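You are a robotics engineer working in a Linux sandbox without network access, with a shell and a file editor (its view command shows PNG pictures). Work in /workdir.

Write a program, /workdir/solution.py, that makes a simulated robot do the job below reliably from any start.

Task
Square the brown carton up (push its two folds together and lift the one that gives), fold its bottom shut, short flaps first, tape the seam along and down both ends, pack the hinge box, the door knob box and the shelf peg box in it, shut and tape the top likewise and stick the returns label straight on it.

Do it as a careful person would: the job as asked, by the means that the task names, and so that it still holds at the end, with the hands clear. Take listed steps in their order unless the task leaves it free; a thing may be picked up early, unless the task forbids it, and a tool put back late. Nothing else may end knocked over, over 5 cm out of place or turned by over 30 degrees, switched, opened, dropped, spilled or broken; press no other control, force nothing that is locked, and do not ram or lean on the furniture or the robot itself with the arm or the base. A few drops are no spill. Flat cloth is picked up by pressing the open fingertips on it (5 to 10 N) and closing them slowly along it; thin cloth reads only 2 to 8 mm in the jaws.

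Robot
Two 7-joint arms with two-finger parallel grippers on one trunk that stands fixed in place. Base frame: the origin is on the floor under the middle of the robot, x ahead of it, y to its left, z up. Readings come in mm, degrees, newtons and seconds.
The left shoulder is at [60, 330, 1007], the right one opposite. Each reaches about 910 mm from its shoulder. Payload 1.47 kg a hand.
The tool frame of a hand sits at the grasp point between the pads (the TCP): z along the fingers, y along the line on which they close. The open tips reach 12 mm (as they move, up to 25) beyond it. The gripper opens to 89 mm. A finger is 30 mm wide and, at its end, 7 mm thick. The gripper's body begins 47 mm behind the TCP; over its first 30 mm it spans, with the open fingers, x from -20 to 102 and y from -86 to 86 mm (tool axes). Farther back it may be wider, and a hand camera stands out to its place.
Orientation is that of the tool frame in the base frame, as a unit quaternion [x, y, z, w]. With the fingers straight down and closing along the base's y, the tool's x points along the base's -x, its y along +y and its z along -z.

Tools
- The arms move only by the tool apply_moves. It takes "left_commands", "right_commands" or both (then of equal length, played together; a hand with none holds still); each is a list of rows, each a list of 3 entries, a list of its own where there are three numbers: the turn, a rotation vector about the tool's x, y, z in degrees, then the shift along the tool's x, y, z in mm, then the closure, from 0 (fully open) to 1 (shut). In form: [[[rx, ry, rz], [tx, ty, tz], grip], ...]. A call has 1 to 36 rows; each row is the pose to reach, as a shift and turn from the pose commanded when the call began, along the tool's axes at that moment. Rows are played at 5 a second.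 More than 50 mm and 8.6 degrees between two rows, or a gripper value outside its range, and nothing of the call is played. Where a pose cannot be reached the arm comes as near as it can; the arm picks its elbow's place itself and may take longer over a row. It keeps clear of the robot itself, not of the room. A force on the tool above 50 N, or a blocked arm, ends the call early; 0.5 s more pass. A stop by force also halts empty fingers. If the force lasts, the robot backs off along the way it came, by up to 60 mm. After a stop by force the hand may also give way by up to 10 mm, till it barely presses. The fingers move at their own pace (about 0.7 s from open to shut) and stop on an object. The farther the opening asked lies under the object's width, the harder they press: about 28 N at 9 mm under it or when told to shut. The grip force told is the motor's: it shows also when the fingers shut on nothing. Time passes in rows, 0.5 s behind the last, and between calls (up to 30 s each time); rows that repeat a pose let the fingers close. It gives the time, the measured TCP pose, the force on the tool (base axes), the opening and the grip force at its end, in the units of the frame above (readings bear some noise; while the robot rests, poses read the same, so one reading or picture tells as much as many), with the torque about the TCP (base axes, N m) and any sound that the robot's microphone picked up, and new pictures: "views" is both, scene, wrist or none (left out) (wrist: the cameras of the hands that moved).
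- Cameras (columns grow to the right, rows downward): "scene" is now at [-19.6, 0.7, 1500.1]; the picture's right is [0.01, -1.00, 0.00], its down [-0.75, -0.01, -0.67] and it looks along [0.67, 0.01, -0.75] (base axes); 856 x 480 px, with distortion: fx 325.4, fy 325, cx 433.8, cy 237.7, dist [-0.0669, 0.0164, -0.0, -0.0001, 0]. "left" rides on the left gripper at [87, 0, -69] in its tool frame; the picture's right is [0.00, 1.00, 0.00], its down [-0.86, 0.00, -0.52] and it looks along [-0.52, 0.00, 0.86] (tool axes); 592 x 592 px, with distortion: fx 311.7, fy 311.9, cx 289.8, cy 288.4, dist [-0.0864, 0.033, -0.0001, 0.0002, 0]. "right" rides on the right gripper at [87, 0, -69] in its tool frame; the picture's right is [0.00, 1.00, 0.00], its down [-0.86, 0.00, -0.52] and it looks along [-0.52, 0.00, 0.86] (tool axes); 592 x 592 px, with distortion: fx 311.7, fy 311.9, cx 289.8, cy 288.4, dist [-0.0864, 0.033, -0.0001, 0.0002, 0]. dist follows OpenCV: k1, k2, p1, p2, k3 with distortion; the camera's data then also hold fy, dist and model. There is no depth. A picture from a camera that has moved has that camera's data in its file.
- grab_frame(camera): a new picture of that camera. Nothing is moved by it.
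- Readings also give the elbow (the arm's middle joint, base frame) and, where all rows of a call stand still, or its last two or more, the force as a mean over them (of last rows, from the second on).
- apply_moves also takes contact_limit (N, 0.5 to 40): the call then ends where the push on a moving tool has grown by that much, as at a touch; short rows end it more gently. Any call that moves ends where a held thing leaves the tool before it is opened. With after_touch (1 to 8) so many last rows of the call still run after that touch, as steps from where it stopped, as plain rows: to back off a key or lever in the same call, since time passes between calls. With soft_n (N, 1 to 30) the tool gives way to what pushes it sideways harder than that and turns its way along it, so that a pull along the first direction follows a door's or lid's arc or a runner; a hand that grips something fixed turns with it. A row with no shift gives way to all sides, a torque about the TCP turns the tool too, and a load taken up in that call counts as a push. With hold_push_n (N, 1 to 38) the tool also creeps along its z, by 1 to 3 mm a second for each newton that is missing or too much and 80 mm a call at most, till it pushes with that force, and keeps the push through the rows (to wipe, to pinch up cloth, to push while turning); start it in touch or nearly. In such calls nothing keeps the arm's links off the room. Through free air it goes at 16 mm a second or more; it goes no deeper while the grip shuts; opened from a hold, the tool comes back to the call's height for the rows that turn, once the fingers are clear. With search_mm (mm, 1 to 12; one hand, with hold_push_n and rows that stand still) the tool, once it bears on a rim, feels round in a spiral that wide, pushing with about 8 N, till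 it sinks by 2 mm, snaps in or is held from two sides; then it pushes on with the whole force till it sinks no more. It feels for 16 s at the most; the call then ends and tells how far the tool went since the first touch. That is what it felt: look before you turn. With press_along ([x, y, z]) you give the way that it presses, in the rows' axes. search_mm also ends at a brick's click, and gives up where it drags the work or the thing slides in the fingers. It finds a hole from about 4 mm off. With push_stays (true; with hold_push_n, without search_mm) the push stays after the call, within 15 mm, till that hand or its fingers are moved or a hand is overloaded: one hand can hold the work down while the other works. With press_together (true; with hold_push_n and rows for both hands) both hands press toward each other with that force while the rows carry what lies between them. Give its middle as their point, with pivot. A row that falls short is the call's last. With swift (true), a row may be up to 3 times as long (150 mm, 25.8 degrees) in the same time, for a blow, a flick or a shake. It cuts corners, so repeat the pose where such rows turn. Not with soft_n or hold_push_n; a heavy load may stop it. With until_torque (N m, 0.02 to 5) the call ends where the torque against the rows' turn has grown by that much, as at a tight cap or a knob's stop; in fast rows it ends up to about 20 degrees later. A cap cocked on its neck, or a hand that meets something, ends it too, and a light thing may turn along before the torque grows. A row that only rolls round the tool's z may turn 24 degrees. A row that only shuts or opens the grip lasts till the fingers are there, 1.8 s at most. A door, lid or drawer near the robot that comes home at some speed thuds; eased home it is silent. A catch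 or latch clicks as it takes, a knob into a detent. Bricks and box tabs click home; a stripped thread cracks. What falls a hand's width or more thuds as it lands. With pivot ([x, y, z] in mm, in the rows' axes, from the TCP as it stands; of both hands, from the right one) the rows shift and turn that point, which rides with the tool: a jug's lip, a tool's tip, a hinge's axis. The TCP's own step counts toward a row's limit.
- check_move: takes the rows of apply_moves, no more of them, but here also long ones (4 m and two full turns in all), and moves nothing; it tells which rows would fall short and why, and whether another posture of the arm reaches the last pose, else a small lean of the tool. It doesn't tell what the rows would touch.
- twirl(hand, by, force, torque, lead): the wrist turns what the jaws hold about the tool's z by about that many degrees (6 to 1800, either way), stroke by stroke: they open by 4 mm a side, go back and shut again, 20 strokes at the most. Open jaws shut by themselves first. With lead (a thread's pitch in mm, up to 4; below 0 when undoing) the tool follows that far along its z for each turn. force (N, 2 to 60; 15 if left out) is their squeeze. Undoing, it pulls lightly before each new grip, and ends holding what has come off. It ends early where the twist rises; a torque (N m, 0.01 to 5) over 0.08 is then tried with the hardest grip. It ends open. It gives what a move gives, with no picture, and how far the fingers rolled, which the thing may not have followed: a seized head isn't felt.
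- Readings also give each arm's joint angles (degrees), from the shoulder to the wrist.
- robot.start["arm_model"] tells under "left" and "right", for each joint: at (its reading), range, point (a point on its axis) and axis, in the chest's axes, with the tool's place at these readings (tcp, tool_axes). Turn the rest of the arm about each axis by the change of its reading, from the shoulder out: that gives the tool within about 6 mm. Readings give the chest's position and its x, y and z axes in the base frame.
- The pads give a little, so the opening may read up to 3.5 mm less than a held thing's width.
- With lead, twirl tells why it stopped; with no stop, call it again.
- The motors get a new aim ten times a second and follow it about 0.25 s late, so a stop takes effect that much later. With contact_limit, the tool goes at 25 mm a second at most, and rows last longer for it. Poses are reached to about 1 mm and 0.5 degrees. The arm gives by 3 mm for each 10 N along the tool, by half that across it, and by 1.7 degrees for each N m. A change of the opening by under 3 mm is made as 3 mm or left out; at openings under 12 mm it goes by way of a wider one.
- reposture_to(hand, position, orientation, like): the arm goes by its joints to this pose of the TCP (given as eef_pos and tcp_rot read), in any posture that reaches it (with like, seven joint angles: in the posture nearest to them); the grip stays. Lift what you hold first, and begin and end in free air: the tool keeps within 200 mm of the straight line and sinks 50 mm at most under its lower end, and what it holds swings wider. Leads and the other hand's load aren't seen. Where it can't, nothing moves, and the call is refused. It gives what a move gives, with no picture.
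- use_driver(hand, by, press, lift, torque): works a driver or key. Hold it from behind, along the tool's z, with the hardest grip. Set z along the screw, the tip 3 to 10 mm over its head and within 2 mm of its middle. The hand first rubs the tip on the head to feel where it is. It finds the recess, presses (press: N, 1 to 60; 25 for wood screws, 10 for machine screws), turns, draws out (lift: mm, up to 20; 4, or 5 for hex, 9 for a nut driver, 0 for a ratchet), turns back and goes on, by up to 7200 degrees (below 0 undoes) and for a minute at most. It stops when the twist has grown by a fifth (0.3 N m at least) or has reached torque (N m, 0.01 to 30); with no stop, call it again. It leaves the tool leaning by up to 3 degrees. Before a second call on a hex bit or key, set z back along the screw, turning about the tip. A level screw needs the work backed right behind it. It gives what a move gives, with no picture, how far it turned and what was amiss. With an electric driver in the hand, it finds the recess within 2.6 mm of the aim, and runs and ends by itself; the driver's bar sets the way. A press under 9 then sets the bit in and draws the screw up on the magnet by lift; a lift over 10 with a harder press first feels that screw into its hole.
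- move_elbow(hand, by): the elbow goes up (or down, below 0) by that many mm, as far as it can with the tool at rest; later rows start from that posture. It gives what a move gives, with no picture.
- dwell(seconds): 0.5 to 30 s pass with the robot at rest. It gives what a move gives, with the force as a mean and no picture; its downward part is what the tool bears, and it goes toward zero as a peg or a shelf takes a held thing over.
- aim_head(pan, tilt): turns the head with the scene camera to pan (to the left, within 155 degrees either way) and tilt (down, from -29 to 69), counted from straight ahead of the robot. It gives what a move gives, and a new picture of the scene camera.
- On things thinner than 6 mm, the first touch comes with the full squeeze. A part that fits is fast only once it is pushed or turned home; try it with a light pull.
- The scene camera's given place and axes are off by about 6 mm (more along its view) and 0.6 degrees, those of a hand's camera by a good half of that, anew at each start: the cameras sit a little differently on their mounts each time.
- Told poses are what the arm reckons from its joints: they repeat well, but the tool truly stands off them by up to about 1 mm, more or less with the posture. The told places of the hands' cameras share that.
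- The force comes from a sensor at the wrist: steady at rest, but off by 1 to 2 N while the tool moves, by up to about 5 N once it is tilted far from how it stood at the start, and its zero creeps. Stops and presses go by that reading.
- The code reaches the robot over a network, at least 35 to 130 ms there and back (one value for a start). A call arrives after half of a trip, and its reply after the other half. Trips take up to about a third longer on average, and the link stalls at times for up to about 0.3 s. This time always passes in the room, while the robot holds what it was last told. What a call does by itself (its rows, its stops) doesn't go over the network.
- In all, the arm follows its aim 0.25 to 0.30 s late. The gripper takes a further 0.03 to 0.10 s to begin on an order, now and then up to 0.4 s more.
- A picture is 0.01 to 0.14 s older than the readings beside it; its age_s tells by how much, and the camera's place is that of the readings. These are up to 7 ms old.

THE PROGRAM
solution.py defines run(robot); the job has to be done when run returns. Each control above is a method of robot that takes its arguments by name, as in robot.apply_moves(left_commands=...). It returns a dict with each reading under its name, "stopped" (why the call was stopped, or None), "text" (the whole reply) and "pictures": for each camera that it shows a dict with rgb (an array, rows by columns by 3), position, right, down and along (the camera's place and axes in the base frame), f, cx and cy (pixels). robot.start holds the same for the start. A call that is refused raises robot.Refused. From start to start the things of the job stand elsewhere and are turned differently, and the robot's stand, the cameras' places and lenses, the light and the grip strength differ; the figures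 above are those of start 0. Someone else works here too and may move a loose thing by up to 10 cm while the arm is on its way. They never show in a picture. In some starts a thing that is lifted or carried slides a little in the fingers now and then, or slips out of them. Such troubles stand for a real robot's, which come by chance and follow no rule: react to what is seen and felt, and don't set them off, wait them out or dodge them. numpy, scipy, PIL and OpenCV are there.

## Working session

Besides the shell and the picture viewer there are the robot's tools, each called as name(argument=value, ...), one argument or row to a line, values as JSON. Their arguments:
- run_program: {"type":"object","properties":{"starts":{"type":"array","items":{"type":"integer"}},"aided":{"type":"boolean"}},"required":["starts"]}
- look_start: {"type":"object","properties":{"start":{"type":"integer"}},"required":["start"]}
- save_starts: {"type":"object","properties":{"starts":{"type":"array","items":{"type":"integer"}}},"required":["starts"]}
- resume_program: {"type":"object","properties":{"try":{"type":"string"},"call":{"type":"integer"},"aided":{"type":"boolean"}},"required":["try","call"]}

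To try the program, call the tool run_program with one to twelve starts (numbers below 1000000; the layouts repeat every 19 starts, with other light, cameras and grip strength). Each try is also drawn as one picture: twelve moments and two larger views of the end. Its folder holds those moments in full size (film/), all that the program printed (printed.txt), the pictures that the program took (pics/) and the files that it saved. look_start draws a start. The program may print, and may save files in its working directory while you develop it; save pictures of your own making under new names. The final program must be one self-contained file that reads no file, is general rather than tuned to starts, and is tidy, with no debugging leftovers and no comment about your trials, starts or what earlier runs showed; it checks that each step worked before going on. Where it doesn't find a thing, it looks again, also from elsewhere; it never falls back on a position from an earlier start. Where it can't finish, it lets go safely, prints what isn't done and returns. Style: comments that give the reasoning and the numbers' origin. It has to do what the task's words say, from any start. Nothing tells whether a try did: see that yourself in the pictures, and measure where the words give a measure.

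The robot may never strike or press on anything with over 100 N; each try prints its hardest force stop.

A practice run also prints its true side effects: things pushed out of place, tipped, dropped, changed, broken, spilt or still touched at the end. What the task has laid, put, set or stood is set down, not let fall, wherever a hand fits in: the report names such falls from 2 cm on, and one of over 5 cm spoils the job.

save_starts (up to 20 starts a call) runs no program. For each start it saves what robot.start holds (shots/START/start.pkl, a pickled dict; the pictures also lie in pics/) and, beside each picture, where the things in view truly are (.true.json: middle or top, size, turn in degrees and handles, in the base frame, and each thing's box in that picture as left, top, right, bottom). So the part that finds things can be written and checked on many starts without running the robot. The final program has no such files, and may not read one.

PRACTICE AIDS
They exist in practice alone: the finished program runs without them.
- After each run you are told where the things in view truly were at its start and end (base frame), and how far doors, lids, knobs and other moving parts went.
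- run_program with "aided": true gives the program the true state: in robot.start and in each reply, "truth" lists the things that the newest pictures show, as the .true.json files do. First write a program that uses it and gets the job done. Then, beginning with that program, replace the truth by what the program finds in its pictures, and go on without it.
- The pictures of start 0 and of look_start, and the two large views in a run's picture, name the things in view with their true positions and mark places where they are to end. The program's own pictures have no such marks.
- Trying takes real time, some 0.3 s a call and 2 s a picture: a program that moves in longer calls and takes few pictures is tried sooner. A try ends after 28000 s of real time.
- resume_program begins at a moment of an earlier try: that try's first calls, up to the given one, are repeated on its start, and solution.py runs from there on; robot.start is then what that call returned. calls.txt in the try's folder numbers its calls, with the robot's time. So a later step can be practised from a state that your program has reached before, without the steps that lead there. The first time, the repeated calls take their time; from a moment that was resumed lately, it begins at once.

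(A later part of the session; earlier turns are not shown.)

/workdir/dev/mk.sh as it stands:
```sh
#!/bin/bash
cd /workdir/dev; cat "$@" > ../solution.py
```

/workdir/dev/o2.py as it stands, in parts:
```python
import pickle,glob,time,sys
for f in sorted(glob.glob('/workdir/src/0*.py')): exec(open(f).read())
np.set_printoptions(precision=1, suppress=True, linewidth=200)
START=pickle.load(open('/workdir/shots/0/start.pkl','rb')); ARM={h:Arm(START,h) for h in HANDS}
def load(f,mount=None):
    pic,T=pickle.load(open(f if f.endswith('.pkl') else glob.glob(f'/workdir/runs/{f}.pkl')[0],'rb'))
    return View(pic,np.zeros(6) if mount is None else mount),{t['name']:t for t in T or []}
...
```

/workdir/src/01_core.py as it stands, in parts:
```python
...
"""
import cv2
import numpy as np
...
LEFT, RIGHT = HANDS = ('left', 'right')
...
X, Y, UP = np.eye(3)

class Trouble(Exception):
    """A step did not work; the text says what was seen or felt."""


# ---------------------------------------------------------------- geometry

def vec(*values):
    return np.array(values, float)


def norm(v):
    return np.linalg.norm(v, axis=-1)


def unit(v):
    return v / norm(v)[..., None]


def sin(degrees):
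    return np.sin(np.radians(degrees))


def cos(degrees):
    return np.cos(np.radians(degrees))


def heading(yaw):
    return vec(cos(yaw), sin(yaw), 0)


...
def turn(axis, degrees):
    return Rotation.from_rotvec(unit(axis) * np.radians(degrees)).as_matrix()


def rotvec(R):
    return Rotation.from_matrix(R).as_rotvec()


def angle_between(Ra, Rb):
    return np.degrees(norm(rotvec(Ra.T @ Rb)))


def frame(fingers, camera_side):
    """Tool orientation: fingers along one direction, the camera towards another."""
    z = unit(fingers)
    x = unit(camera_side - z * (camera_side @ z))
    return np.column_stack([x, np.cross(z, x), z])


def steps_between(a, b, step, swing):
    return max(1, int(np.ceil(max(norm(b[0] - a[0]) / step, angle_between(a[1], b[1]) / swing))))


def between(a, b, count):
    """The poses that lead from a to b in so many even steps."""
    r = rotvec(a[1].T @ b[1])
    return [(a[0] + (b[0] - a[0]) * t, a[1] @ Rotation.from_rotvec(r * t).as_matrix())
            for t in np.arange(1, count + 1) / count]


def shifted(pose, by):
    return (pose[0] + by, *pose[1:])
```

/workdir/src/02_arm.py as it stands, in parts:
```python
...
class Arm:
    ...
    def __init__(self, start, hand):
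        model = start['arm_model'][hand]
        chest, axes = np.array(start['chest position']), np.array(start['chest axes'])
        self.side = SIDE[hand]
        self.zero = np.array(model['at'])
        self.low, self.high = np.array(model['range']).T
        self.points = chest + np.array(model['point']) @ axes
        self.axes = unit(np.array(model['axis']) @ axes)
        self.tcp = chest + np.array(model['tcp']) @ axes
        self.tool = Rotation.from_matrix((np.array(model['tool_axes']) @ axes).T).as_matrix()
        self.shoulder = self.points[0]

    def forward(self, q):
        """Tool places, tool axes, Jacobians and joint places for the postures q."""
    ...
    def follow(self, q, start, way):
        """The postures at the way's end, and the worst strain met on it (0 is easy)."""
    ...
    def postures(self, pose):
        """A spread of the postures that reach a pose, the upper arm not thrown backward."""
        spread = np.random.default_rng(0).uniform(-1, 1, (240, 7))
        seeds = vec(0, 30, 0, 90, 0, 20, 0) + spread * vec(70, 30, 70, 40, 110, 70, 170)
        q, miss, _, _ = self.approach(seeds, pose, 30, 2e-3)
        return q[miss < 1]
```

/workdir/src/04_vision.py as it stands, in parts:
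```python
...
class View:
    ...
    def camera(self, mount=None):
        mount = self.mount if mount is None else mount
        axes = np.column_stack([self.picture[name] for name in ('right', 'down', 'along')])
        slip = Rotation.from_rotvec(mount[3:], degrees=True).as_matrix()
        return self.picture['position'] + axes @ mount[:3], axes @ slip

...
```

```bash
cd /workdir; sed -i '/least_squares/d' src/01_core.py
python3 - <<'E'
import re
s=open('/workdir/src/01_core.py').read()
s=s.replace('''class Trouble(Exception):
    """A step did not work; the text says what was seen or felt."""
''','''class Trouble(Exception):
    """A step did not work; the text says what was seen or felt."""


def require(condition, otherwise):
    if not condition:
        raise Trouble(otherwise)
''')
s+='''

def swung(pose, centre, axis, degrees):
    """A pose turned about an axis through a point."""
    R = turn(axis, degrees)
    return (centre + R @ (pose[0] - centre), R @ pose[1], *pose[2:])
'''
open('/workdir/src/01_core.py','w').write(s)
E
cat > src/03_body.py <<'E'


# ---------------------------------------------------------------- moving

FULL_OPENING = 88.8
# Each hand changes its posture at a porch on its own side, 160 above the standing
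# carton's flaps; from there it hides nothing on the bench from the head's camera.
PORCH = {LEFT: vec(450, 150, 1130), RIGHT: vec(450, -420, 1130)}


def closure(opening):
    return 1 - opening / FULL_OPENING


def fingertips(place, R, opening=0):
    """The waypoint that puts the tips' middle at a place; they reach farther as they shut."""
    beyond = np.interp(opening, (0, 44, 67, FULL_OPENING), (25.6, 24.8, 20.5, 13))
    return place - beyond * R[:, 2], R, closure(opening)


def camera_pose(place, target, top):
    """The tool pose that has the hand's camera look from a place at a target."""
    R = frame(target - place, top) @ turn(Y, 31.3)      # the camera's tilt on the hand
    return place - R @ vec(87, 0, -69), R


class Body:
    """The two hands, moved by waypoints in the base frame."""

    def __init__(self, robot):
        self.robot, self.reading = robot, robot.start
        self.arms = {hand: Arm(robot.start, hand) for hand in HANDS}
        self.aim = {hand: (*self.pose(hand), max(0, closure(self.width(hand)))) for hand in HANDS}
        self.load = {}      # hand -> the far point of what it holds, in the tool's frame
        self.heard = ''

    def pose(self, hand):
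        return (np.array(self.reading[f'{hand}_eef_pos']),
                Rotation.from_quat(self.reading[f'{hand}_tcp_rot']).as_matrix())

    def force(self, hand):
        return np.array(self.reading[f'{hand}_ft_force'])

    def width(self, hand):
        return self.reading[f'{hand}_width']

    def joints(self, hand):
        return np.array([self.reading[f'{hand}_joint angles']])

    def settle(self, *hands):
        """Counts further moves from where the hands are, which also takes out their sag."""
        for hand in hands:
            self.aim[hand] = (*self.pose(hand), self.aim[hand][2])

    def commands(self, hand, rows):
        p0, R0, _ = self.aim[hand]
        return [[np.degrees(rotvec(R0.T @ R)).tolist(), (R0.T @ (p - p0)).tolist(), float(grip)]
                for p, R, grip in rows]

    def play(self, rows, **options):
        """Plays equally many rows for each hand; tells whether they ended at a touch."""
        while any(rows.values()):
            self.reading = self.robot.apply_moves(
                **{f'{hand}_commands': self.commands(hand, rows[hand][:36]) for hand in rows}, **options)
            self.heard += self.reading['text'].partition('heard:')[2].partition('\n')[0]
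            self.aim.update({hand: rows[hand][:36][-1] for hand in rows})
            stop, played = self.reading['stopped'], 36
            if stop:
                self.settle(*HANDS)
                if 'as much as was asked' in stop:
                    return True
                # a flap that the fingers leave counts as a lost thing too, but does no harm
                require('left the tool' in stop and not any(hand in stop for hand in self.load), stop)
                played = int(re.search(r'row (\d+)', stop)[1])
                self.move({hand: [rows[hand][played - 1]] for hand in rows})
            for hand in rows:
                (p, R), (aimed_p, aimed_R, _) = self.pose(hand), self.aim[hand]
                # an arm gives by about 1.3 mm for each newton; more than that is a shortfall
                if (norm(p - aimed_p) > 12 + 1.3 * norm(self.force(hand))
                        or angle_between(R, aimed_R) > 10):
                    self.settle(hand)
                    raise Trouble(f'the {hand} hand fell short of its aim')
            rows = {hand: rows[hand][played:] for hand in rows}
        return False

    def move(self, ways, step=45, swing=8, **options):
        """Takes the hands together through their waypoints, by so much a row at most."""
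        rows, now = {hand: [] for hand in ways}, dict(self.aim)
        for goals in zip(*ways.values()):
            count = max(steps_between(now[hand], goal, step, swing) for hand, goal in zip(ways, goals))
            for hand, goal in zip(ways, goals):
                grip = goal[2] if len(goal) > 2 else now[hand][2]
                rows[hand] += [(*pose, grip) for pose in between(now[hand], goal, count)]
                now[hand] = rows[hand][-1]
        return self.play(rows, **options)

    def go(self, hand, *way, **options):
        return self.move({hand: way}, **options)

    def shift(self, by, **options):
        return self.move({hand: [shifted(self.aim[hand], by[hand])] for hand in by}, **options)

    def grip(self, opening, *hands):
        self.play({hand: [(*self.aim[hand][:2], closure(opening))] for hand in hands})

    def travel(self, ways, porch=PORCH):
        """Brings the hands by their porches to their ways' starts, in postures fit for the rest."""
        rising = {hand: (porch[hand], self.aim[hand][1]) for hand in ways}
        turned = {hand: (porch[hand], ways[hand][0][1]) for hand in ways}
        self.move({hand: [rising[hand]] for hand in ways})
        for hand, way in ways.items():
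            self.change_posture(hand, turned[hand], way)
        self.move({hand: [turned[hand], ways[hand][0]] for hand in ways})
        self.settle(*ways)

    def change_posture(self, hand, pose, way):
        """Goes to the pose by the joints, if the way from it is easier in another posture."""
        arm, now = self.arms[hand], self.joints(hand)
        as_it_is = arm.follow(now, self.aim[hand], [pose, *way])[1][0]
        if as_it_is < 0.3:
            return
        goals = arm.postures(pose)
        cost = arm.follow(goals, pose, way)[1] + np.abs(goals - now).sum(1) / 1000
        for share in np.linspace(0, 1, 13):
            p, R, _, _ = arm.forward(now + share * (goals - now))
            for point in (p, p + R @ self.load.get(hand, vec(0, 0, 25))):
                # on the way it stays over the carton, before the chest and off the other arm
                cost += 10 * ((point[:, 2] < 1010) | (point[:, 0] < 230)
                              | (arm.side * (point[:, 1] + 130) < 40))
        if not len(goals) or cost.min() > as_it_is:
            return
        goal = goals[cost.argmin()]
        hops = int(np.abs(goal - now).max() // 70) + 1      # the robot refuses wide swings
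        for q in np.linspace(now[0], goal, hops + 1)[1:]:
            p, R, _, _ = arm.forward(q[None])
            self.reading = self.robot.reposture_to(
                hand=hand, position=p[0].tolist(), like=q.tolist(),
                orientation=Rotation.from_matrix(R[0]).as_quat().tolist())
            self.settle(hand)
            require(not self.reading['stopped'], self.reading['stopped'])
E
sed -i 's/^import cv2$/import re\n\nimport cv2/' src/01_core.py
cat > dev/ov.py <<'E'


# ================================================================ DEV OVERLAY
import sys, pickle, base64, zlib, time, traceback
np.set_printoptions(precision=1, suppress=True, linewidth=200)
sys.stdout = open('log.txt', 'w', buffering=1)
class Spy:
    def __init__(s, robot, n=0):
        s.r = robot; s.n = n; s.start = robot.start; s.Refused = robot.Refused; s.T = {}; s.t = 0; s.keep = True; s.last = robot.start
    def __getattr__(s, name):
        f = getattr(s.r, name)
        def call(**kw):
            s.n += 1
            try: rep = f(**kw)
            except s.r.Refused as e:
                print(f'  REFUSED #{s.n} {name}', str(e)[:200]); raise
            s.t = rep.get('time_s', s.t)
            if 'left_eef_pos' in rep: s.last = rep
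            if rep.get('stopped') and 'as much as' not in rep['stopped']: print(f'  STOP #{s.n}', rep['stopped'][:110])
            if name == 'reposture_to': print(f'  hop #{s.n}', kw['hand'], np.round(rep[kw['hand'] + '_joint angles']).astype(int), 'off', int(np.abs(np.array(rep[kw['hand'] + '_joint angles']) - kw['like']).max()))
            if 'heard:' in rep['text'] and set(rep['text'].partition('heard:')[2].partition('\n')[0].replace(',', ' ').split()) - {'rip'}: print(f'  #{s.n} heard:', rep['text'].partition('heard:')[2].partition('\n')[0])
            for cam, pic in (rep.get('pictures') or {}).items():
                s.T.update({t['name']: t for t in rep.get('truth') or []})
                if s.keep:
                    cv2.imwrite(f'{s.n:04d}_{cam}.png', pic['rgb'][:, :, ::-1])
                    pickle.dump(({k: v for k, v in pic.items() if k != 'rgb'}, rep.get('truth')), open(f'{s.n:04d}_{cam}.pkl', 'wb'))
            return rep
        return call
def say(b, tag, hands=HANDS):
    print(f'  {tag} #{b.robot.n} t={b.robot.t:.0f}', *[f"|{h[0]} p={b.pose(h)[0].round()} e={b.pose(h)[0]-b.aim[h][0]} F={b.force(h)}" + (f" w={b.width(h)}" if 0.3 < b.width(h) < 88 else '') for h in hands])
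def snap(b, cam): return b.robot.grab_frame(camera=cam)['pictures'][cam]
def tr(b, *names):
    for n, t in b.robot.T.items():
        if any(k in n for k in names): print('    ', n, t.get('centre'), t.get('yaw'), t.get('tilt'), t.get('foot_top_z'), t.get('now', ''))
E
cat > dev/e33.py <<'E'
def label_R(u, pitch): return frame(u * cos(pitch) - UP * sin(pitch), np.cross(UP, u))
def run(robot):
    robot = Spy(robot, 435); robot.start['arm_model'] = MODEL
    b = Body(robot); b.aim[RIGHT] = (*b.pose(RIGHT), 1); b.load[RIGHT] = vec(150, 0, 150)
    c, yaw = vec(601.1, -120.2, 825), -35
    e = heading(yaw); l = np.cross(UP, e)
    Gm = turn(UP, 10); H = vec(573, -589, 749)
    gp, gR = vec(35.3, -1.5, .1), frame(vec(sin(47), 0, -cos(47)), X)
    p, R = H + Gm @ gp, Gm @ gR
    b.travel({LEFT: [camera_pose(vec(450, 200, 1200), c, X)]})
    b.travel({RIGHT: [(p + 200 * UP, R), (p, R)]}, {RIGHT: PORCH[RIGHT] + 70 * UP}); print(b.joints(RIGHT))
    b.go(RIGHT, (p + 30 * UP, R), step=25); print(b.go(RIGHT, (p - 5 * UP, R), step=3, contact_limit=3)); say(b, 'down'); b.load = {}
    b.grip(53, RIGHT); b.shift({RIGHT: 200 * UP}); snap(b, 'scene'); tr(b, 'gun')
    t = c + 112 * e - UP * 40; P = camera_pose(t - 200 * unit(-e * .5 + .9 * l - .7 * UP), t, UP)
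    b.travel({RIGHT: [shifted(P, 100 * UP), P]}); b.go(RIGHT, (*P, 0)); snap(b, RIGHT); b.shift({RIGHT: 100 * UP})
    b.travel({RIGHT: [camera_pose(vec(450, -450, 1200), c, X)]})
    t = c - 112 * e - UP * 30; P = camera_pose(t - 200 * unit(e - .9 * UP), t, UP)
    b.travel({LEFT: [shifted(P, 100 * UP), P]}); b.go(LEFT, (*P, 0)); snap(b, LEFT); b.shift({LEFT: 100 * UP})
    c2 = vec(791, 58, 795); u = heading(-31)
    R = label_R(u, 25); P = fingertips(c2 - 43 * u, R, 30)
    R2 = label_R(e, 45); Q = fingertips(c + 34 * l - 12 * e + UP * 110, R2)
    b.travel({LEFT: [shifted(P, -60 * u + 150 * UP), P, shifted(P, 160 * UP), Q, shifted(Q, -100 * UP - 30 * e)]}); print(b.joints(LEFT))
    b.go(LEFT, shifted(P, -60 * u + 15 * UP)); b.go(LEFT, shifted(P, -25 * u), step=15); b.go(LEFT, P, step=8); b.grip(0, LEFT); say(b, 'shut', [LEFT])
    b.go(LEFT, *[shifted(P[:2], s * u + z * UP) for s, z in ((0, 10), (8, 30), (25, 60), (30, 100), (0, 160))], step=10)
    b.go(LEFT, Q); snap(b, 'scene'); snap(b, RIGHT); tr(b, 'returns')
    t = c + 34 * l + UP * 30; P = camera_pose(t - 240 * unit(l - .45 * UP), t, UP)
    b.travel({RIGHT: [shifted(P, 100 * UP), P]}); b.go(RIGHT, (*P, 0)); snap(b, RIGHT); tr(b, 'returns'); say(b, 'end')
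E
cat > dev/mk2.sh <<'E'
#!/bin/bash
# mk2.sh experiment.py : src parts + overlay + experiment
cd /workdir; python3 - "$@" <<'P'
import sys,glob,pickle
s=''.join(open(f).read() for f in sorted(glob.glob('src/0*.py')))+open('dev/ov.py').read()
m=pickle.load(open('shots/0/start.pkl','rb'))['arm_model']
s+='from numpy import array\nMODEL='+repr(m)+'\n'
for f in sys.argv[1:]: s+=open('dev/'+f).read()
open('solution.py','w').write(s)
P
E
chmod +x dev/mk2.sh; dev/mk2.sh e33.py; python3 -m py_compile solution.py
```

```text
(no output)
```

resume_program(
  try="051_start0",
  call=435,
  aided=true,
)

```text
start 0: the program crashed; ended at 623 s after 6 calls; force stops 0; side effects: returns gun is still touched; picture: runs/054_start0/film.png
truly, at the start (base frame, mm): brown carton middle [629.0, -155.0, 722.0], turned -90.0 degrees; hinge box middle [530.0, 106.0, 738.0], turned -142.0 degrees; brown carton inside top [584.0, -155.0, 798.0], turned -90.0 degrees; door knob box middle [532.0, 223.0, 739.0], turned 119.0 degrees; shelf peg box middle [667.0, 103.0, 735.0], turned 161.0 degrees; returns label middle [791.0, 58.0, 795.0], turned -121.0 degrees; brown carton back bottom flap middle [539.0, -305.0, 731.0], turned to 0.0 degrees (shut 90.0, open 0.0); brown carton front bottom flap middle [540.0, -155.0, 722.0], turned to 0.0 degrees (shut 90.0, open 0.0); brown carton left bottom flap middle [544.0, -120.0, 728.0], turned to 0.0 degrees (shut 90.0, open 0.0); brown carton back wall middle [628.0, -305.0, 731.0], turned to 178.0 degrees (shut 90.0, open 0.0); brown carton left wall middle [629.0, -120.0, 728.0], turned to 2.0 degrees (shut 90.0, open 0.0)
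truly, at the end (base frame, mm): brown carton middle [557.0, -184.0, 772.0], turned 144.0 degrees; returns label middle [791.0, 58.0, 795.0], turned -121.0 degrees; red tape gun middle [494.0, -451.0, 1168.0], turned -34.0 degrees; brown carton right top flap middle [541.0, -78.0, 819.0], turned to 90.0 degrees (shut 90.0, open 0.0); brown carton right wall middle [510.0, -56.0, 772.0], turned to 89.0 degrees (shut 90.0, open 0.0); brown carton back top flap middle [622.0, -89.0, 823.0], turned to 90.3 degrees (shut 90.0, open 0.0); brown carton front top flap middle [579.0, -153.0, 823.0], turned to 90.3 degrees (shut 90.0, open 0.0); brown carton back wall middle [645.0, -58.0, 772.0], turned to 91.0 degrees (shut 90.0, open 0.0)
truly, parts that move: brown carton back bottom flap turns from 90 (shut) to 0 (open) degrees: 0 at the start, 0 to 0 on the way, 0 at the end; brown carton front bottom flap turns from 90 (shut) to 0 (open) degrees: 0 at the start, 0 to 0 on the way, 0 at the end; brown carton left bottom flap turns from 90 (shut) to 0 (open) degrees: 0 at the start, 0 to 0 on the way, 0 at the end; brown carton back wall turns from 90 (shut) to 0 (open) degrees: 178 at the start, 91 to 178 on the way, 91 at the end; brown carton left wall turns from 90 (shut) to 0 (open) degrees: 2 at the start, 2 to 2 on the way, 2 at the end; brown carton right top flap turns from 90 (shut) to 0 (open) degrees: 90 at the start, 90 to 90 on the way, 90 at the end; brown carton back top flap turns from 90 (shut) to 0 (open) degrees: 90.3 at the start, 90.3 to 90.3 on the way, 90.3 at the end; brown carton right wall turns from 90 (shut) to 0 (open) degrees: 89 at the start, 89 to 89 on the way, 89 at the end
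Traceback (most recent call last):
  File "solution.py", line 588, in run
    b.travel({RIGHT: [(p + 200 * UP, R), (p, R)]}, {RIGHT: PORCH[RIGHT] + 70 * UP}); print(b.joints(RIGHT))
    ~~~~~~~~^^^^^^^^^^^^^^^^^^^^^^^^^^^^^^^^^^^^^^^^^^^^^^^^^^^^^^^^^^^^^^^^^^^^^^^
  File "solution.py", line 286, in travel
    self.change_posture(hand, turned[hand], way)
    ~~~~~~~~~~~~~~~~~~~^^^^^^^^^^^^^^^^^^^^^^^^^
  File "solution.py", line 310, in change_posture
    self.reading = self.robot.reposture_to(
                   ~~~~~~~~~~~~~~~~~~~~~~~^
  File "solution.py", line 555, in call
    try: rep = f(**kw)
               ~^^^^^^
Refused: it found no way there; nothing moved
```

```bash
cd /workdir; dev/L; dev/M 3 0.75 "" "0*.png"; tail -3 $(ls -dt runs/*|head -1)/calls.txt
```

```text
runs/054_start0
  hop #437 left [ -78   55  131  123   39   17 -111] off 4
  hop #438 left [-84  47 145 136 103 -47 -65] off 3
  REFUSED #441 reposture_to it found no way there; nothing moved
438 617.4 s reposture_to
439 618.4 s apply_moves
440 622.2 s apply_movesls: cannot access '0*.png': No such file or directory
```

```bash
cd /workdir; cat > /tmp/a.py <<'E'
exec(open('/workdir/dev/o2.py').read())
a=ARM['right']
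q0=vec(58.8,-49,-22.7,123.4,137.4,-48.6,-26.9)[None]
p,R,_,_=a.forward(q0); here=(p[0],R[0]); up=(PORCH[RIGHT]+70*UP,R[0])
now,s=a.follow(q0,here,[up]); print(now,s)
Gm = turn(UP, 10); H = vec(573, -589, 749)
gp, gR = vec(35.3, -1.5, .1), frame(vec(sin(47), 0, -cos(47)), X)
p, R = H + Gm @ gp, Gm @ gR
pose=(up[0],R); way=[(p+200*UP,R),(p,R)]
print('as is',a.follow(now,up,[pose,*way]))
g=a.postures(pose); st=a.follow(g,pose,way)[1]; cost=st+np.abs(g-now).sum(1)/1000
for i in np.argsort(cost)[:60:10]: print(g[i],st[i].round(2),cost[i].round(2))
goal=g[cost.argmin()]
q=np.linspace(now[0],goal,9); p,R,J,P=a.forward(q)
for i in range(9): print(q[i].round(),p[i].round(),R[i][:,2].round(2),P[i,3].round())
E
python3 /tmp/a.py
```

```text
[[ 67.2 -57.8 -39.5 112.6 133.8 -55.3 -44.9]] [0.]
as is (array([[  93.6, -103.4,  -85. ,  102.6,   73.4,  -50.8, -173.9]]), array([5.9]))
[  7.6 -47.3 -20.2 135.4   2.2  45.5 -23.4] 0.0 0.37
[ 14.9 -49.5 -24.7 135.3  -6.1  45.7 -17.1] 0.0 0.37
[ -7.6 -44.2 -10.4 134.9  17.6  47.4 -35. ] 0.0 0.37
[-10.9 -43.7  -8.3 134.7  20.5  48.1 -37.3] 0.0 0.37
[ 31.4 -56.6 -33.2 134.3 -25.7  49.7  -2.3] 0.0 0.37
[ 35.9 -59.  -34.9 133.9 -30.9  51.7   1.6] 0.0 0.38
[ 67. -58. -39. 113. 134. -55. -45.] [ 450. -420. 1200.] [ 0.8  0.3 -0.5] [   3. -552. 1198.]
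[ 60. -56. -37. 115. 117. -43. -42.] [ 483. -479. 1256.] [ 1.   0.1 -0.3] [ -24. -537. 1204.]
[ 52. -55. -35. 118. 101. -30. -40.] [ 492. -513. 1325.] [ 1. -0. -0.] [ -48. -519. 1210.]
[ 45. -54. -32. 121.  84. -18. -37.] [ 486. -513. 1386.] [ 1.  -0.   0.2] [ -69. -498. 1216.]
[ 37. -53. -30. 124.  68.  -5. -34.] [ 479. -483. 1421.] [1.  0.1 0.2] [ -87. -475. 1221.]
[ 30. -51. -27. 127.  52.   8. -31.] [ 476. -439. 1416.] [0.9 0.3 0.1] [-101. -450. 1227.]
[ 23. -50. -25. 130.  35.  20. -29.] [ 477. -404. 1370.] [ 0.9  0.3 -0.1] [-110. -425. 1232.]
[ 15. -49. -23. 133.  19.  33. -26.] [ 473. -395. 1291.] [ 0.9  0.3 -0.4] [-116. -398. 1237.]
[  8. -47. -20. 135.   2.  46. -23.] [ 450. -420. 1200.] [ 0.7  0.1 -0.7] [-118. -372. 1242.]
```

```bash
cd /workdir; cat > dev/e34.py <<'E'
def run(robot):
    robot = Spy(robot, 435); robot.start['arm_model'] = MODEL
    b = Body(robot); b.aim[RIGHT] = (*b.pose(RIGHT), 1); a = b.arms[RIGHT]
    b.go(LEFT, (vec(450, 330, 1130), b.aim[LEFT][1]))
    b.go(LEFT, (vec(950, 330, 1130), b.aim[LEFT][1])) if 0 else None
    try: b.go(LEFT, (vec(1000, 330, 1130), b.aim[LEFT][1]))
    except Trouble as t: print(t, b.reading['text'][-300:])
    say(b, 'short', [LEFT]); b.go(LEFT, (vec(450, 330, 1130), b.aim[LEFT][1])); say(b, 'back', [LEFT])
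    b.go(RIGHT, (vec(450, -420, 1200), b.aim[RIGHT][1]))
    def hop(q, like=True):
        p, R, _, _ = a.forward(q[None])
        try:
            b.reading = robot.reposture_to(hand=RIGHT, position=p[0].tolist(), like=q.tolist(), orientation=Rotation.from_matrix(R[0]).as_quat().tolist()); b.settle(RIGHT); return True
        except robot.Refused: print('   wanted', q, p[0]); return False
    q0 = b.joints(RIGHT)[0]; print(q0)
    for q in np.linspace(q0, vec(7.6, -47.3, -20.2, 135.4, 2.2, 45.5, -23.4), 9)[1:]: hop(q)
    say(b, 'end')
E
dev/mk2.sh e34.py
```

```text
(no output)
```

resume_program(
  try="051_start0",
  call=435,
)

```text
start 0: the program ran to its end; ended at 631 s after 12 calls; force stops 0; side effects: returns gun is still touched; picture: runs/055_start0/film.png
truly, at the start (base frame, mm): brown carton middle [629.0, -155.0, 722.0], turned -90.0 degrees; hinge box middle [530.0, 106.0, 738.0], turned -142.0 degrees; brown carton inside top [584.0, -155.0, 798.0], turned -90.0 degrees; door knob box middle [532.0, 223.0, 739.0], turned 119.0 degrees; shelf peg box middle [667.0, 103.0, 735.0], turned 161.0 degrees; returns label middle [791.0, 58.0, 795.0], turned -121.0 degrees; brown carton back bottom flap middle [539.0, -305.0, 731.0], turned to 0.0 degrees (shut 90.0, open 0.0); brown carton front bottom flap middle [540.0, -155.0, 722.0], turned to 0.0 degrees (shut 90.0, open 0.0); brown carton left bottom flap middle [544.0, -120.0, 728.0], turned to 0.0 degrees (shut 90.0, open 0.0); brown carton back wall middle [628.0, -305.0, 731.0], turned to 178.0 degrees (shut 90.0, open 0.0); brown carton left wall middle [629.0, -120.0, 728.0], turned to 2.0 degrees (shut 90.0, open 0.0)
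truly, at the end (base frame, mm): brown carton middle [557.0, -184.0, 772.0], turned 144.0 degrees; returns label middle [791.0, 58.0, 795.0], turned -121.0 degrees; red tape gun middle [507.0, -392.0, 1199.0], turned 10.0 degrees
truly, parts that move: brown carton back bottom flap turns from 90 (shut) to 0 (open) degrees: 0 at the start, 0 to 0 on the way, 0 at the end; brown carton front bottom flap turns from 90 (shut) to 0 (open) degrees: 0 at the start, 0 to 0 on the way, 0 at the end; brown carton left bottom flap turns from 90 (shut) to 0 (open) degrees: 0 at the start, 0 to 0 on the way, 0 at the end; brown carton back wall turns from 90 (shut) to 0 (open) degrees: 178 at the start, 91 to 178 on the way, 91 at the end; brown carton left wall turns from 90 (shut) to 0 (open) degrees: 2 at the start, 2 to 2 on the way, 2 at the end; brown carton right top flap turns from 90 (shut) to 0 (open) degrees: 90 at the start, 90 to 90 on the way, 90 at the end; brown carton back top flap turns from 90 (shut) to 0 (open) degrees: 90.3 at the start, 90.3 to 90.3 on the way, 90.3 at the end; brown carton right wall turns from 90 (shut) to 0 (open) degrees: 89 at the start, 89 to 89 on the way, 89 at the end
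```

```bash
cd /workdir; dev/L; tail -12 $(ls -dt runs/*|head -1)/calls.txt
```

```text
runs/055_start0
the left hand fell short of its aim ngles: [34.3, 10.1, 57.3, 117.7, 102.2, -65.6, 58.9]
right_elbow: [101.2, -249.0, 1290.0]
left joints allow a turn about the tool's z of: [0.0, -350.0]
chest position: [0.0, -0.1, 1007.0]
chest axes: [[1.0, -0.0001, -0.0001], [0.0001, 1.0, -0.0001], [0.0001, 0.0001, 1.0]]
head pan, tilt: [0.5, 48.3]
  short #437 t=616 |l p=[ 614.  331. 1129.] e=[0. 0. 0.] F=[-0.8  1.   0.8]
  back #438 t=617 |l p=[ 450.  329. 1129.] e=[-0.2 -0.6 -1.2] F=[-1.3  1.   0. ]
[ 68.9 -59.5 -38.8 113.6 131.2 -56.7 -42.6]
  hop #440 right [ 61 -58 -36 116 115 -44 -40] off 0
  hop #441 right [ 52 -56 -34 119  99 -30 -37] off 1
  hop #442 right [ 44 -54 -32 124  77 -18 -28] off 6
  hop #443 right [ 37 -53 -29 124  68  -5 -34] off 1
  hop #444 right [ 30 -52 -27 127  52   8 -32] off 1
  hop #445 right [ 23 -50 -25 130  34  20 -28] off 0
  hop #446 right [ 15 -49 -22 132  19  33 -26] off 0
  hop #447 right [  7 -47 -20 135   3  46 -24] off 0
  end #447 t=631 |l p=[ 450.  329. 1129.] e=[-0.1 -0.6 -0.7] F=[-0.9  0.7  0.4] |r p=[ 450. -420. 1200.] e=[0. 0. 0.] F=[ 0.4  0.2 -4.2] w=21.9
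436 613.6 s apply_moves
437 615.5 s apply_moves
438 617.0 s apply_moves
439 620.8 s apply_moves
440 622.8 s reposture_to
441 623.9 s reposture_to
442 625.2 s reposture_to
443 626.4 s reposture_to
444 627.7 s reposture_to
445 628.8 s reposture_to
446 630.0 s reposture_to
447 631.1 s reposture_to
```

```bash
cd /workdir; python3 - <<'E'
s=open('/workdir/src/03_body.py').read()
a=s.index("        goals = arm.postures(pose)")
s=s[:a]+'''        goals = arm.postures(pose)
        cost = (arm.follow(goals, pose, way)[1] + np.abs(goals - now).sum(1) / 1000
                + (goals[:, :6] ** 2 @ (1, 1, 1, 0, 1, 0)) / 200 ** 2)      # rather not twisted
        for share in np.linspace(0, 1, 13):
            p, R, _, _ = arm.forward(now + share * (goals - now))
            for point in (p, p + R @ self.load.get(hand, vec(0, 0, 25))):
                # on the way it stays over the carton, before the chest and off the other arm
                cost += 10 * ((point[:, 2] < 1010) | (point[:, 0] < 230)
                              | (arm.side * (point[:, 1] + 130) < 40))
        if len(goals) and cost.min() < as_it_is + 0.5:
            self.hop(hand, now[0], goals[cost.argmin()])

    def hop(self, hand, start, goal, widest=45):
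        """Leads the arm along a straight line in its joints; the robot refuses wide swings."""
        if np.abs(goal - start).max() <= widest:
            p, R, _, _ = self.arms[hand].forward(goal[None])
            try:
                self.reading = self.robot.reposture_to(
                    hand=hand, position=p[0].tolist(), like=goal.tolist(),
                    orientation=Rotation.from_matrix(R[0]).as_quat().tolist())
            except self.robot.Refused:
                require(np.abs(goal - start).max() > 10, f'the {hand} arm found no way to its posture')
            else:
                self.settle(hand)
                return require(not self.reading['stopped'], self.reading['stopped'])
        self.hop(hand, start, (start + goal) / 2)
        self.hop(hand, (start + goal) / 2, goal)
'''
s=s.replace("def hop(self, hand, start, goal, widest=45):","def hop(self, hand, start, goal):").replace("<= widest:","<= 60:")
s=s.replace('''def camera_pose(place, target, top):
    """The tool pose that has the hand's camera look from a place at a target."""
    R = frame(target - place, top) @ turn(Y, 31.3)      # the camera's tilt on the hand
    return place - R @ vec(87, 0, -69), R
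''','''def camera_pose(place, target, top):
    """The tool pose that has the hand's camera look from a place at a target."""
    R = frame(target - place, top) @ turn(Y, 31.3)      # the camera's tilt on the hand
    return place - R @ vec(87, 0, -69), R
''')
open('/workdir/src/03_body.py','w').write(s)
s=open('/workdir/dev/e33.py').read()
s=s.replace("b.travel({LEFT: [camera_pose(vec(450, 200, 1200), c, X)]})","b.travel({LEFT: [(PORCH[LEFT], frame(c - PORCH[LEFT], b.aim[LEFT][1][:, 0]) @ turn(Y, 5), 0)]}); snap(b, LEFT)")
s=s.replace("b.travel({RIGHT: [camera_pose(vec(450, -450, 1200), c, X)]})","b.travel({RIGHT: [(PORCH[RIGHT], frame(c - PORCH[RIGHT], b.aim[RIGHT][1][:, 0]) @ turn(Y, 5), 0)]}); snap(b, RIGHT)")
open('/workdir/dev/e33.py','w').write(s)
s=open('/workdir/dev/ov.py').read()
s=s.replace("""            if name == 'reposture_to': print(f'  hop #{s.n}', kw['hand'], np.round(rep[kw['hand'] + '_joint angles']).astype(int), 'off', int(np.abs(np.array(rep[kw['hand'] + '_joint angles']) - kw['like']).max()))
""","")
s=s.replace("""            s.n += 1
            try: rep = f(**kw)
            except s.r.Refused as e:
                print(f'  REFUSED #{s.n} {name}', str(e)[:200]); raise
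""","""            try: rep = f(**kw)
            except s.r.Refused as e:
                print(f'  REFUSED after #{s.n} {name}', str(e)[:200]); raise
            s.n += 1
""")
s+='''_cp = Body.change_posture
def _cp2(b, hand, pose, way):
    n, q0 = b.robot.n, b.joints(hand)[0]; _cp(b, hand, pose, way)
    st = b.arms[hand].follow(b.joints(hand), b.aim[hand], [pose, *way])[1][0]
    if b.robot.n > n: print(f'  hops #{n}+{b.robot.n - n} {hand[0]}', q0.round().astype(int), '->', b.joints(hand)[0].round().astype(int), f'strain {st:.1f}')
    elif st > .3: print(f'  STRAIN #{n} {hand[0]} {st:.1f}', q0.round().astype(int))
Body.change_posture = _cp2
'''
open('/workdir/dev/ov.py','w').write(s)
E
dev/mk2.sh e33.py
```

```text
(no output)
```

resume_program(
  try="051_start0",
  call=435,
  aided=true,
)

```text
start 0: the program ran to its end; ended at 696 s after 52 calls; force stops 0; side effects: returns label is still touched; picture: runs/056_start0/film.png
truly, at the start (base frame, mm): brown carton middle [629.0, -155.0, 722.0], turned -90.0 degrees; hinge box middle [530.0, 106.0, 738.0], turned -142.0 degrees; brown carton inside top [584.0, -155.0, 798.0], turned -90.0 degrees; door knob box middle [532.0, 223.0, 739.0], turned 119.0 degrees; shelf peg box middle [667.0, 103.0, 735.0], turned 161.0 degrees; returns label middle [791.0, 58.0, 795.0], turned -121.0 degrees; brown carton back bottom flap middle [539.0, -305.0, 731.0], turned to 0.0 degrees (shut 90.0, open 0.0); brown carton front bottom flap middle [540.0, -155.0, 722.0], turned to 0.0 degrees (shut 90.0, open 0.0); brown carton left bottom flap middle [544.0, -120.0, 728.0], turned to 0.0 degrees (shut 90.0, open 0.0); brown carton back wall middle [628.0, -305.0, 731.0], turned to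 178.0 degrees (shut 90.0, open 0.0); brown carton left wall middle [629.0, -120.0, 728.0], turned to 2.0 degrees (shut 90.0, open 0.0)
truly, at the end (base frame, mm): brown carton middle [557.0, -184.0, 772.0], turned 144.0 degrees; returns label middle [630.0, -99.0, 900.0], turned -125.0 degrees; brown carton front top flap middle [579.0, -153.0, 823.0], turned to 90.3 degrees (shut 90.0, open 0.0); brown carton back top flap middle [622.0, -89.0, 823.0], turned to 90.3 degrees (shut 90.0, open 0.0); brown carton left top flap middle [661.0, -164.0, 819.0], turned to 90.0 degrees (shut 90.0, open 0.0); brown carton right top flap middle [541.0, -78.0, 819.0], turned to 90.0 degrees (shut 90.0, open 0.0); brown carton left wall middle [692.0, -186.0, 772.0], turned to 89.0 degrees (shut 90.0, open 0.0); brown carton right wall middle [510.0, -56.0, 772.0], turned to 89.0 degrees (shut 90.0, open 0.0); brown carton back wall middle [645.0, -58.0, 772.0], turned to 91.0 degrees (shut 90.0, open 0.0); label feeder middle [813.0, 45.0, 757.0], turned -121.0 degrees; red tape gun middle [664.0, -556.0, 749.0], turned 10.0 degrees
truly, parts that move: brown carton back bottom flap turns from 90 (shut) to 0 (open) degrees: 0 at the start, 0 to 0 on the way, 0 at the end; brown carton front bottom flap turns from 90 (shut) to 0 (open) degrees: 0 at the start, 0 to 0 on the way, 0 at the end; brown carton left bottom flap turns from 90 (shut) to 0 (open) degrees: 0 at the start, 0 to 0 on the way, 0 at the end; brown carton back wall turns from 90 (shut) to 0 (open) degrees: 178 at the start, 91 to 178 on the way, 91 at the end; brown carton left wall turns from 90 (shut) to 0 (open) degrees: 2 at the start, 2 to 89 on the way, 89 at the end; brown carton right top flap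 turns from 90 (shut) to 0 (open) degrees: 90 at the start, 90 to 90 on the way, 90 at the end; brown carton back top flap turns from 90 (shut) to 0 (open) degrees: 90.3 at the start, 90.3 to 90.3 on the way, 90.3 at the end; brown carton right wall turns from 90 (shut) to 0 (open) degrees: 89 at the start, 89 to 89 on the way, 89 at the end
```

```bash
cd /workdir; dev/L; dev/M 3 0.75 "" "0*_[lr]*.png"; tail -1 $(ls -dt runs/*|head -1)/calls.txt
```

```text
runs/056_start0
  REFUSED after #439 reposture_to it found no way there; nothing moved
  REFUSED after #440 reposture_to it found no way there; nothing moved
  hops #439+4 r [ 69 -59 -39 114 131 -57 -42] -> [ -5 -45 -12 135  14  47 -32] strain 0.2
[[  21.5   19.4  -57.5  117.8   83.7   43.8 -101.4]]
True
  down #446 t=636 |l p=[ 451.  151. 1131.] e=[0. 0. 0.] F=[-0.8  0.8  0.1] |r p=[ 608. -584.  749.] e=[0. 0. 0.] F=[-0.3  0.2 -3.4] w=21.9
     red tape gun [664.0, -556.0, 749.0] 10.0 0 [720.0, 778.0] 
  hops #450+2 r [ -3 -46 -14 147  16  36 -36] -> [ -30   12  -19  107   66  126 -129] strain 0.0
  hops #460+4 l [ -91   62  129  131  -33   56 -154] -> [-78  67 138 159  59 -52 -89] strain 32.5
  hops #469+2 l [-113   48  148  166   28  -29  -46] -> [-80  54 144 144  90 -51 -15] strain 1.5
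[[-43.3  59.3  82.8 121.6  38.2 -37.8   2.2]]
  shut #476 t=683 |l p=[736.  91. 814.] e=[ 1.6 -0.6  8.5] F=[1.6 0.8 8.8] w=0.9
     returns label [629.0, -100.0, 900.0] -125.0 55 [855.0, 946.0] 
  hops #481+1 r [ -31  -15   -9  118   48   92 -109] -> [  10  -15  -58  137   78   96 -128] strain 0.3
     returns label [630.0, -99.0, 900.0] -125.0 55 [855.0, 945.0] 
  end #485 t=696 |l p=[596. -75. 952.] e=[-0.4  0.2 -0.7] F=[-0.5  1.3 -0.9] |r p=[ 540. -207.  876.] e=[-0.7 -0.6  0.2] F=[0.3 1.  0. ]
485 695.7 s grab_frame
```

View /workdir/v/a.png

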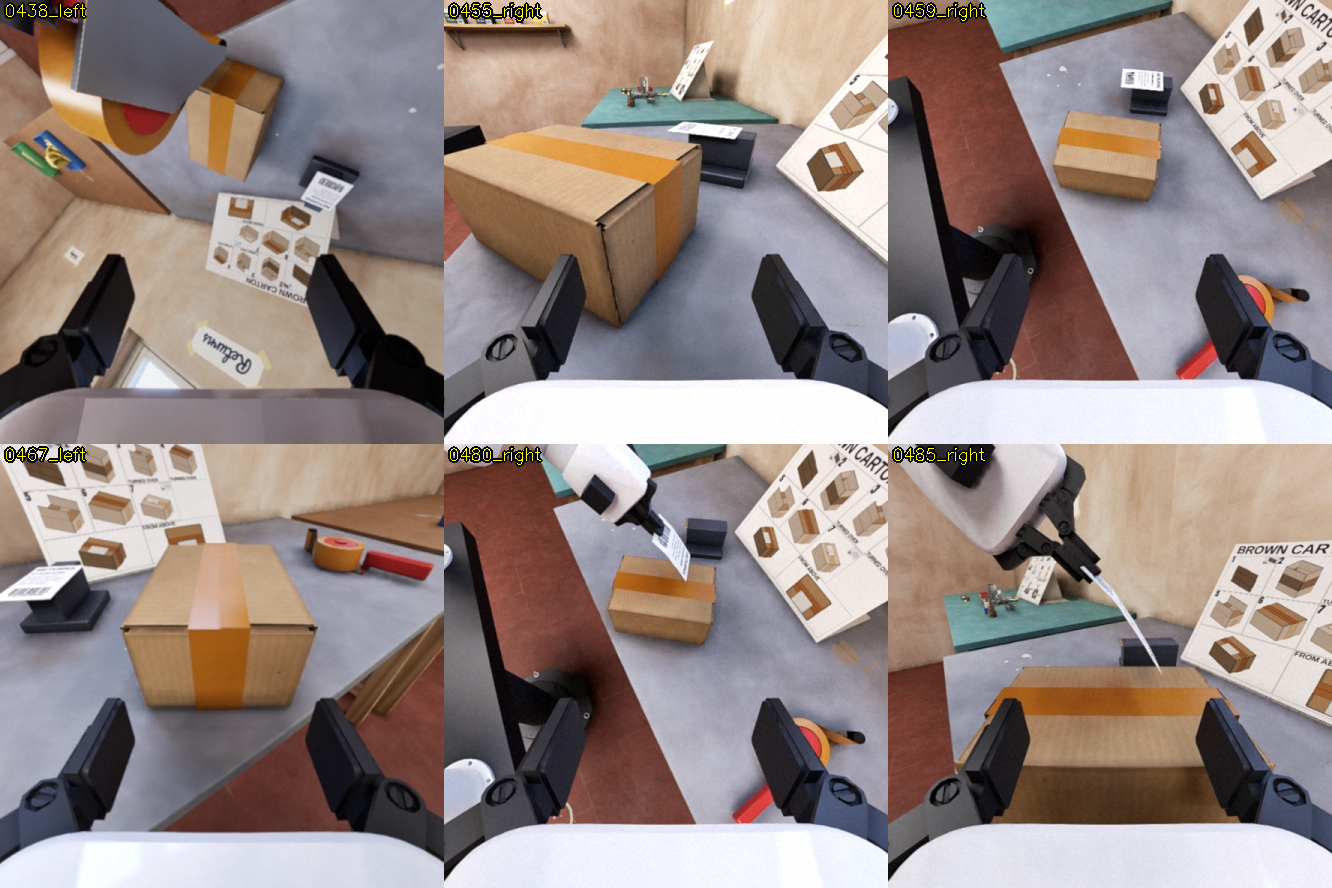

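```bash
cd /workdir; cat > dev/e35.py <<'E'
def label_R(u, pitch): return frame(u * cos(pitch) - UP * sin(pitch), np.cross(UP, u))
def run(robot):
    robot = Spy(robot, 485); robot.start['arm_model'] = MODEL
    b = Body(robot); b.aim[LEFT] = (*b.pose(LEFT), 1)
    c, yaw = vec(601.1, -120.2, 825), -35
    e = heading(yaw); l = np.cross(UP, e); R = label_R(e, 45)
    at = lambda s, z, o=0: fingertips(c + 34 * l + s * e + z * UP, R, o)
    def rep(tag): say(b, tag, [LEFT]); snap(b, RIGHT); tr(b, 'returns')
    b.go(LEFT, at(0, 95), step=10); b.go(LEFT, at(0, 78), step=5); rep('touch')
    for phi, r in ((40, 97), (25, 97), (12, 97), (5, 97)):
        b.go(LEFT, at(57 - r * cos(phi), r * sin(phi)), step=6); rep(f'phi {phi}')
    b.go(LEFT, at(-40, 14, 14), step=3); b.grip(14, LEFT); rep('open')
    b.go(LEFT, at(-52, 15, 14), step=3); rep('back')
    b.go(LEFT, at(-70, 15, 14), step=3); rep('back')
    b.go(LEFT, at(-110, 60, 14), step=10); rep('away')
E
dev/mk2.sh e35.py
```

```text
(no output)
```

resume_program(
  try="056_start0",
  call=485,
  aided=true,
)

```text
start 0: the program ran to its end; ended at 712 s after 20 calls; force stops 0; side effects: none; picture: runs/057_start0/film.png
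truly, at the start (base frame, mm): brown carton middle [629.0, -155.0, 722.0], turned -90.0 degrees; hinge box middle [530.0, 106.0, 738.0], turned -142.0 degrees; brown carton inside top [584.0, -155.0, 798.0], turned -90.0 degrees; door knob box middle [532.0, 223.0, 739.0], turned 119.0 degrees; shelf peg box middle [667.0, 103.0, 735.0], turned 161.0 degrees; returns label middle [791.0, 58.0, 795.0], turned -121.0 degrees; brown carton back bottom flap middle [539.0, -305.0, 731.0], turned to 0.0 degrees (shut 90.0, open 0.0); brown carton front bottom flap middle [540.0, -155.0, 722.0], turned to 0.0 degrees (shut 90.0, open 0.0); brown carton left bottom flap middle [544.0, -120.0, 728.0], turned to 0.0 degrees (shut 90.0, open 0.0); brown carton back wall middle [628.0, -305.0, 731.0], turned to 178.0 degrees (shut 90.0, open 0.0); brown carton left wall middle [629.0, -120.0, 728.0], turned to 2.0 degrees (shut 90.0, open 0.0)
truly, at the end (base frame, mm): brown carton middle [557.0, -184.0, 772.0], turned 144.0 degrees; returns label middle [620.0, -93.0, 825.0], turned -125.0 degrees; brown carton front top flap middle [579.0, -153.0, 823.0], turned to 90.3 degrees (shut 90.0, open 0.0); brown carton right top flap middle [541.0, -78.0, 819.0], turned to 90.0 degrees (shut 90.0, open 0.0); brown carton right wall middle [510.0, -56.0, 772.0], turned to 89.0 degrees (shut 90.0, open 0.0); brown carton left top flap middle [660.0, -164.0, 819.0], turned to 90.0 degrees (shut 90.0, open 0.0); brown carton back top flap middle [622.0, -89.0, 823.0], turned to 90.3 degrees (shut 90.0, open 0.0); brown carton left wall middle [692.0, -186.0, 772.0], turned to 89.0 degrees (shut 90.0, open 0.0); brown carton back wall middle [644.0, -58.0, 772.0], turned to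 91.0 degrees (shut 90.0, open 0.0); brown carton right bottom flap middle [541.0, -78.0, 725.0], turned to 89.7 degrees (shut 90.0, open 0.0); label feeder middle [813.0, 45.0, 757.0], turned -121.0 degrees; red tape gun middle [664.0, -557.0, 749.0], turned 10.0 degrees
truly, parts that move: brown carton back bottom flap turns from 90 (shut) to 0 (open) degrees: 0 at the start, 0 to 0 on the way, 0 at the end; brown carton front bottom flap turns from 90 (shut) to 0 (open) degrees: 0 at the start, 0 to 0 on the way, 0 at the end; brown carton left bottom flap turns from 90 (shut) to 0 (open) degrees: 0 at the start, 0 to 0 on the way, 0 at the end; brown carton back wall turns from 90 (shut) to 0 (open) degrees: 178 at the start, 91 to 178 on the way, 91 at the end; brown carton left wall turns from 90 (shut) to 0 (open) degrees: 2 at the start, 2 to 89 on the way, 89 at the end; brown carton right top flap turns from 90 (shut) to 0 (open) degrees: 90 at the start, 90 to 90 on the way, 90 at the end; brown carton back top flap turns from 90 (shut) to 0 (open) degrees: 90.3 at the start, 90.3 to 90.3 on the way, 90.3 at the end; brown carton right wall turns from 90 (shut) to 0 (open) degrees: 89 at the start, 89 to 89 on the way, 89 at the end
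```

```bash
cd /workdir; dev/L; dev/M 3 1.1 60,150,500,400 "0*_[lr]*.png"
```

```text
runs/057_start0
  touch #487 t=697 |l p=[606. -83. 920.] e=[ 0.6 -1.  -0.6] F=[-0.2  1.2  0. ]
     returns label [642.0, -109.0, 869.0] -125.0 52 [825.0, 913.0] 
  phi 40 #489 t=699 |l p=[592. -72. 905.] e=[ 0.6 -0.1 -0.3] F=[-0.3  1.8 -0.1]
     returns label [634.0, -102.0, 861.0] -125.0 40 [825.0, 898.0] 
  phi 25 #491 t=701 |l p=[581. -65. 884.] e=[ 0.6 -0.4  0.2] F=[-0.6  1.4 -0.5]
     returns label [628.0, -98.0, 851.0] -125.0 26 [825.0, 877.0] 
  phi 12 #493 t=702 |l p=[575. -61. 863.] e=[ 0.7 -0.9 -0.1] F=[0.9 0.2 0. ]
     returns label [624.0, -95.0, 840.0] -125.0 4 [825.0, 856.0] 
  phi 5 #495 t=704 |l p=[574. -61. 859.] e=[ 1.  -1.7  7.3] F=[-2.   2.4  9.6]
     returns label [623.0, -95.0, 838.0] -125.0 1 [824.0, 851.0] 
  open #498 t=706 |l p=[574. -60. 856.] e=[ 0.6 -0.7 -0.6] F=[-0.5  1.2 -0.4] w=14.1
     returns label [622.0, -95.0, 834.0] -125.0 0 [824.0, 843.0] 
  back #500 t=707 |l p=[564. -53. 858.] e=[ 1.  -0.6 -0.1] F=[-0.2  1.3 -0.1] w=14.1
     returns label [620.0, -93.0, 825.0] -125.0 0 [824.0, 825.0] 
  back #502 t=709 |l p=[549. -43. 858.] e=[ 0.3 -1.5  0.3] F=[ 0.1  1.2 -0.1] w=14.1
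     returns label [620.0, -93.0, 825.0] -125.0 0 [824.0, 825.0] 
  away #504 t=712 |l p=[516. -20. 902.] e=[ 0.5 -0.5 -1. ] F=[ 0.2  1.4 -0.8] w=14.1
     returns label [620.0, -93.0, 825.0] -125.0 0 [824.0, 825.0] 
```

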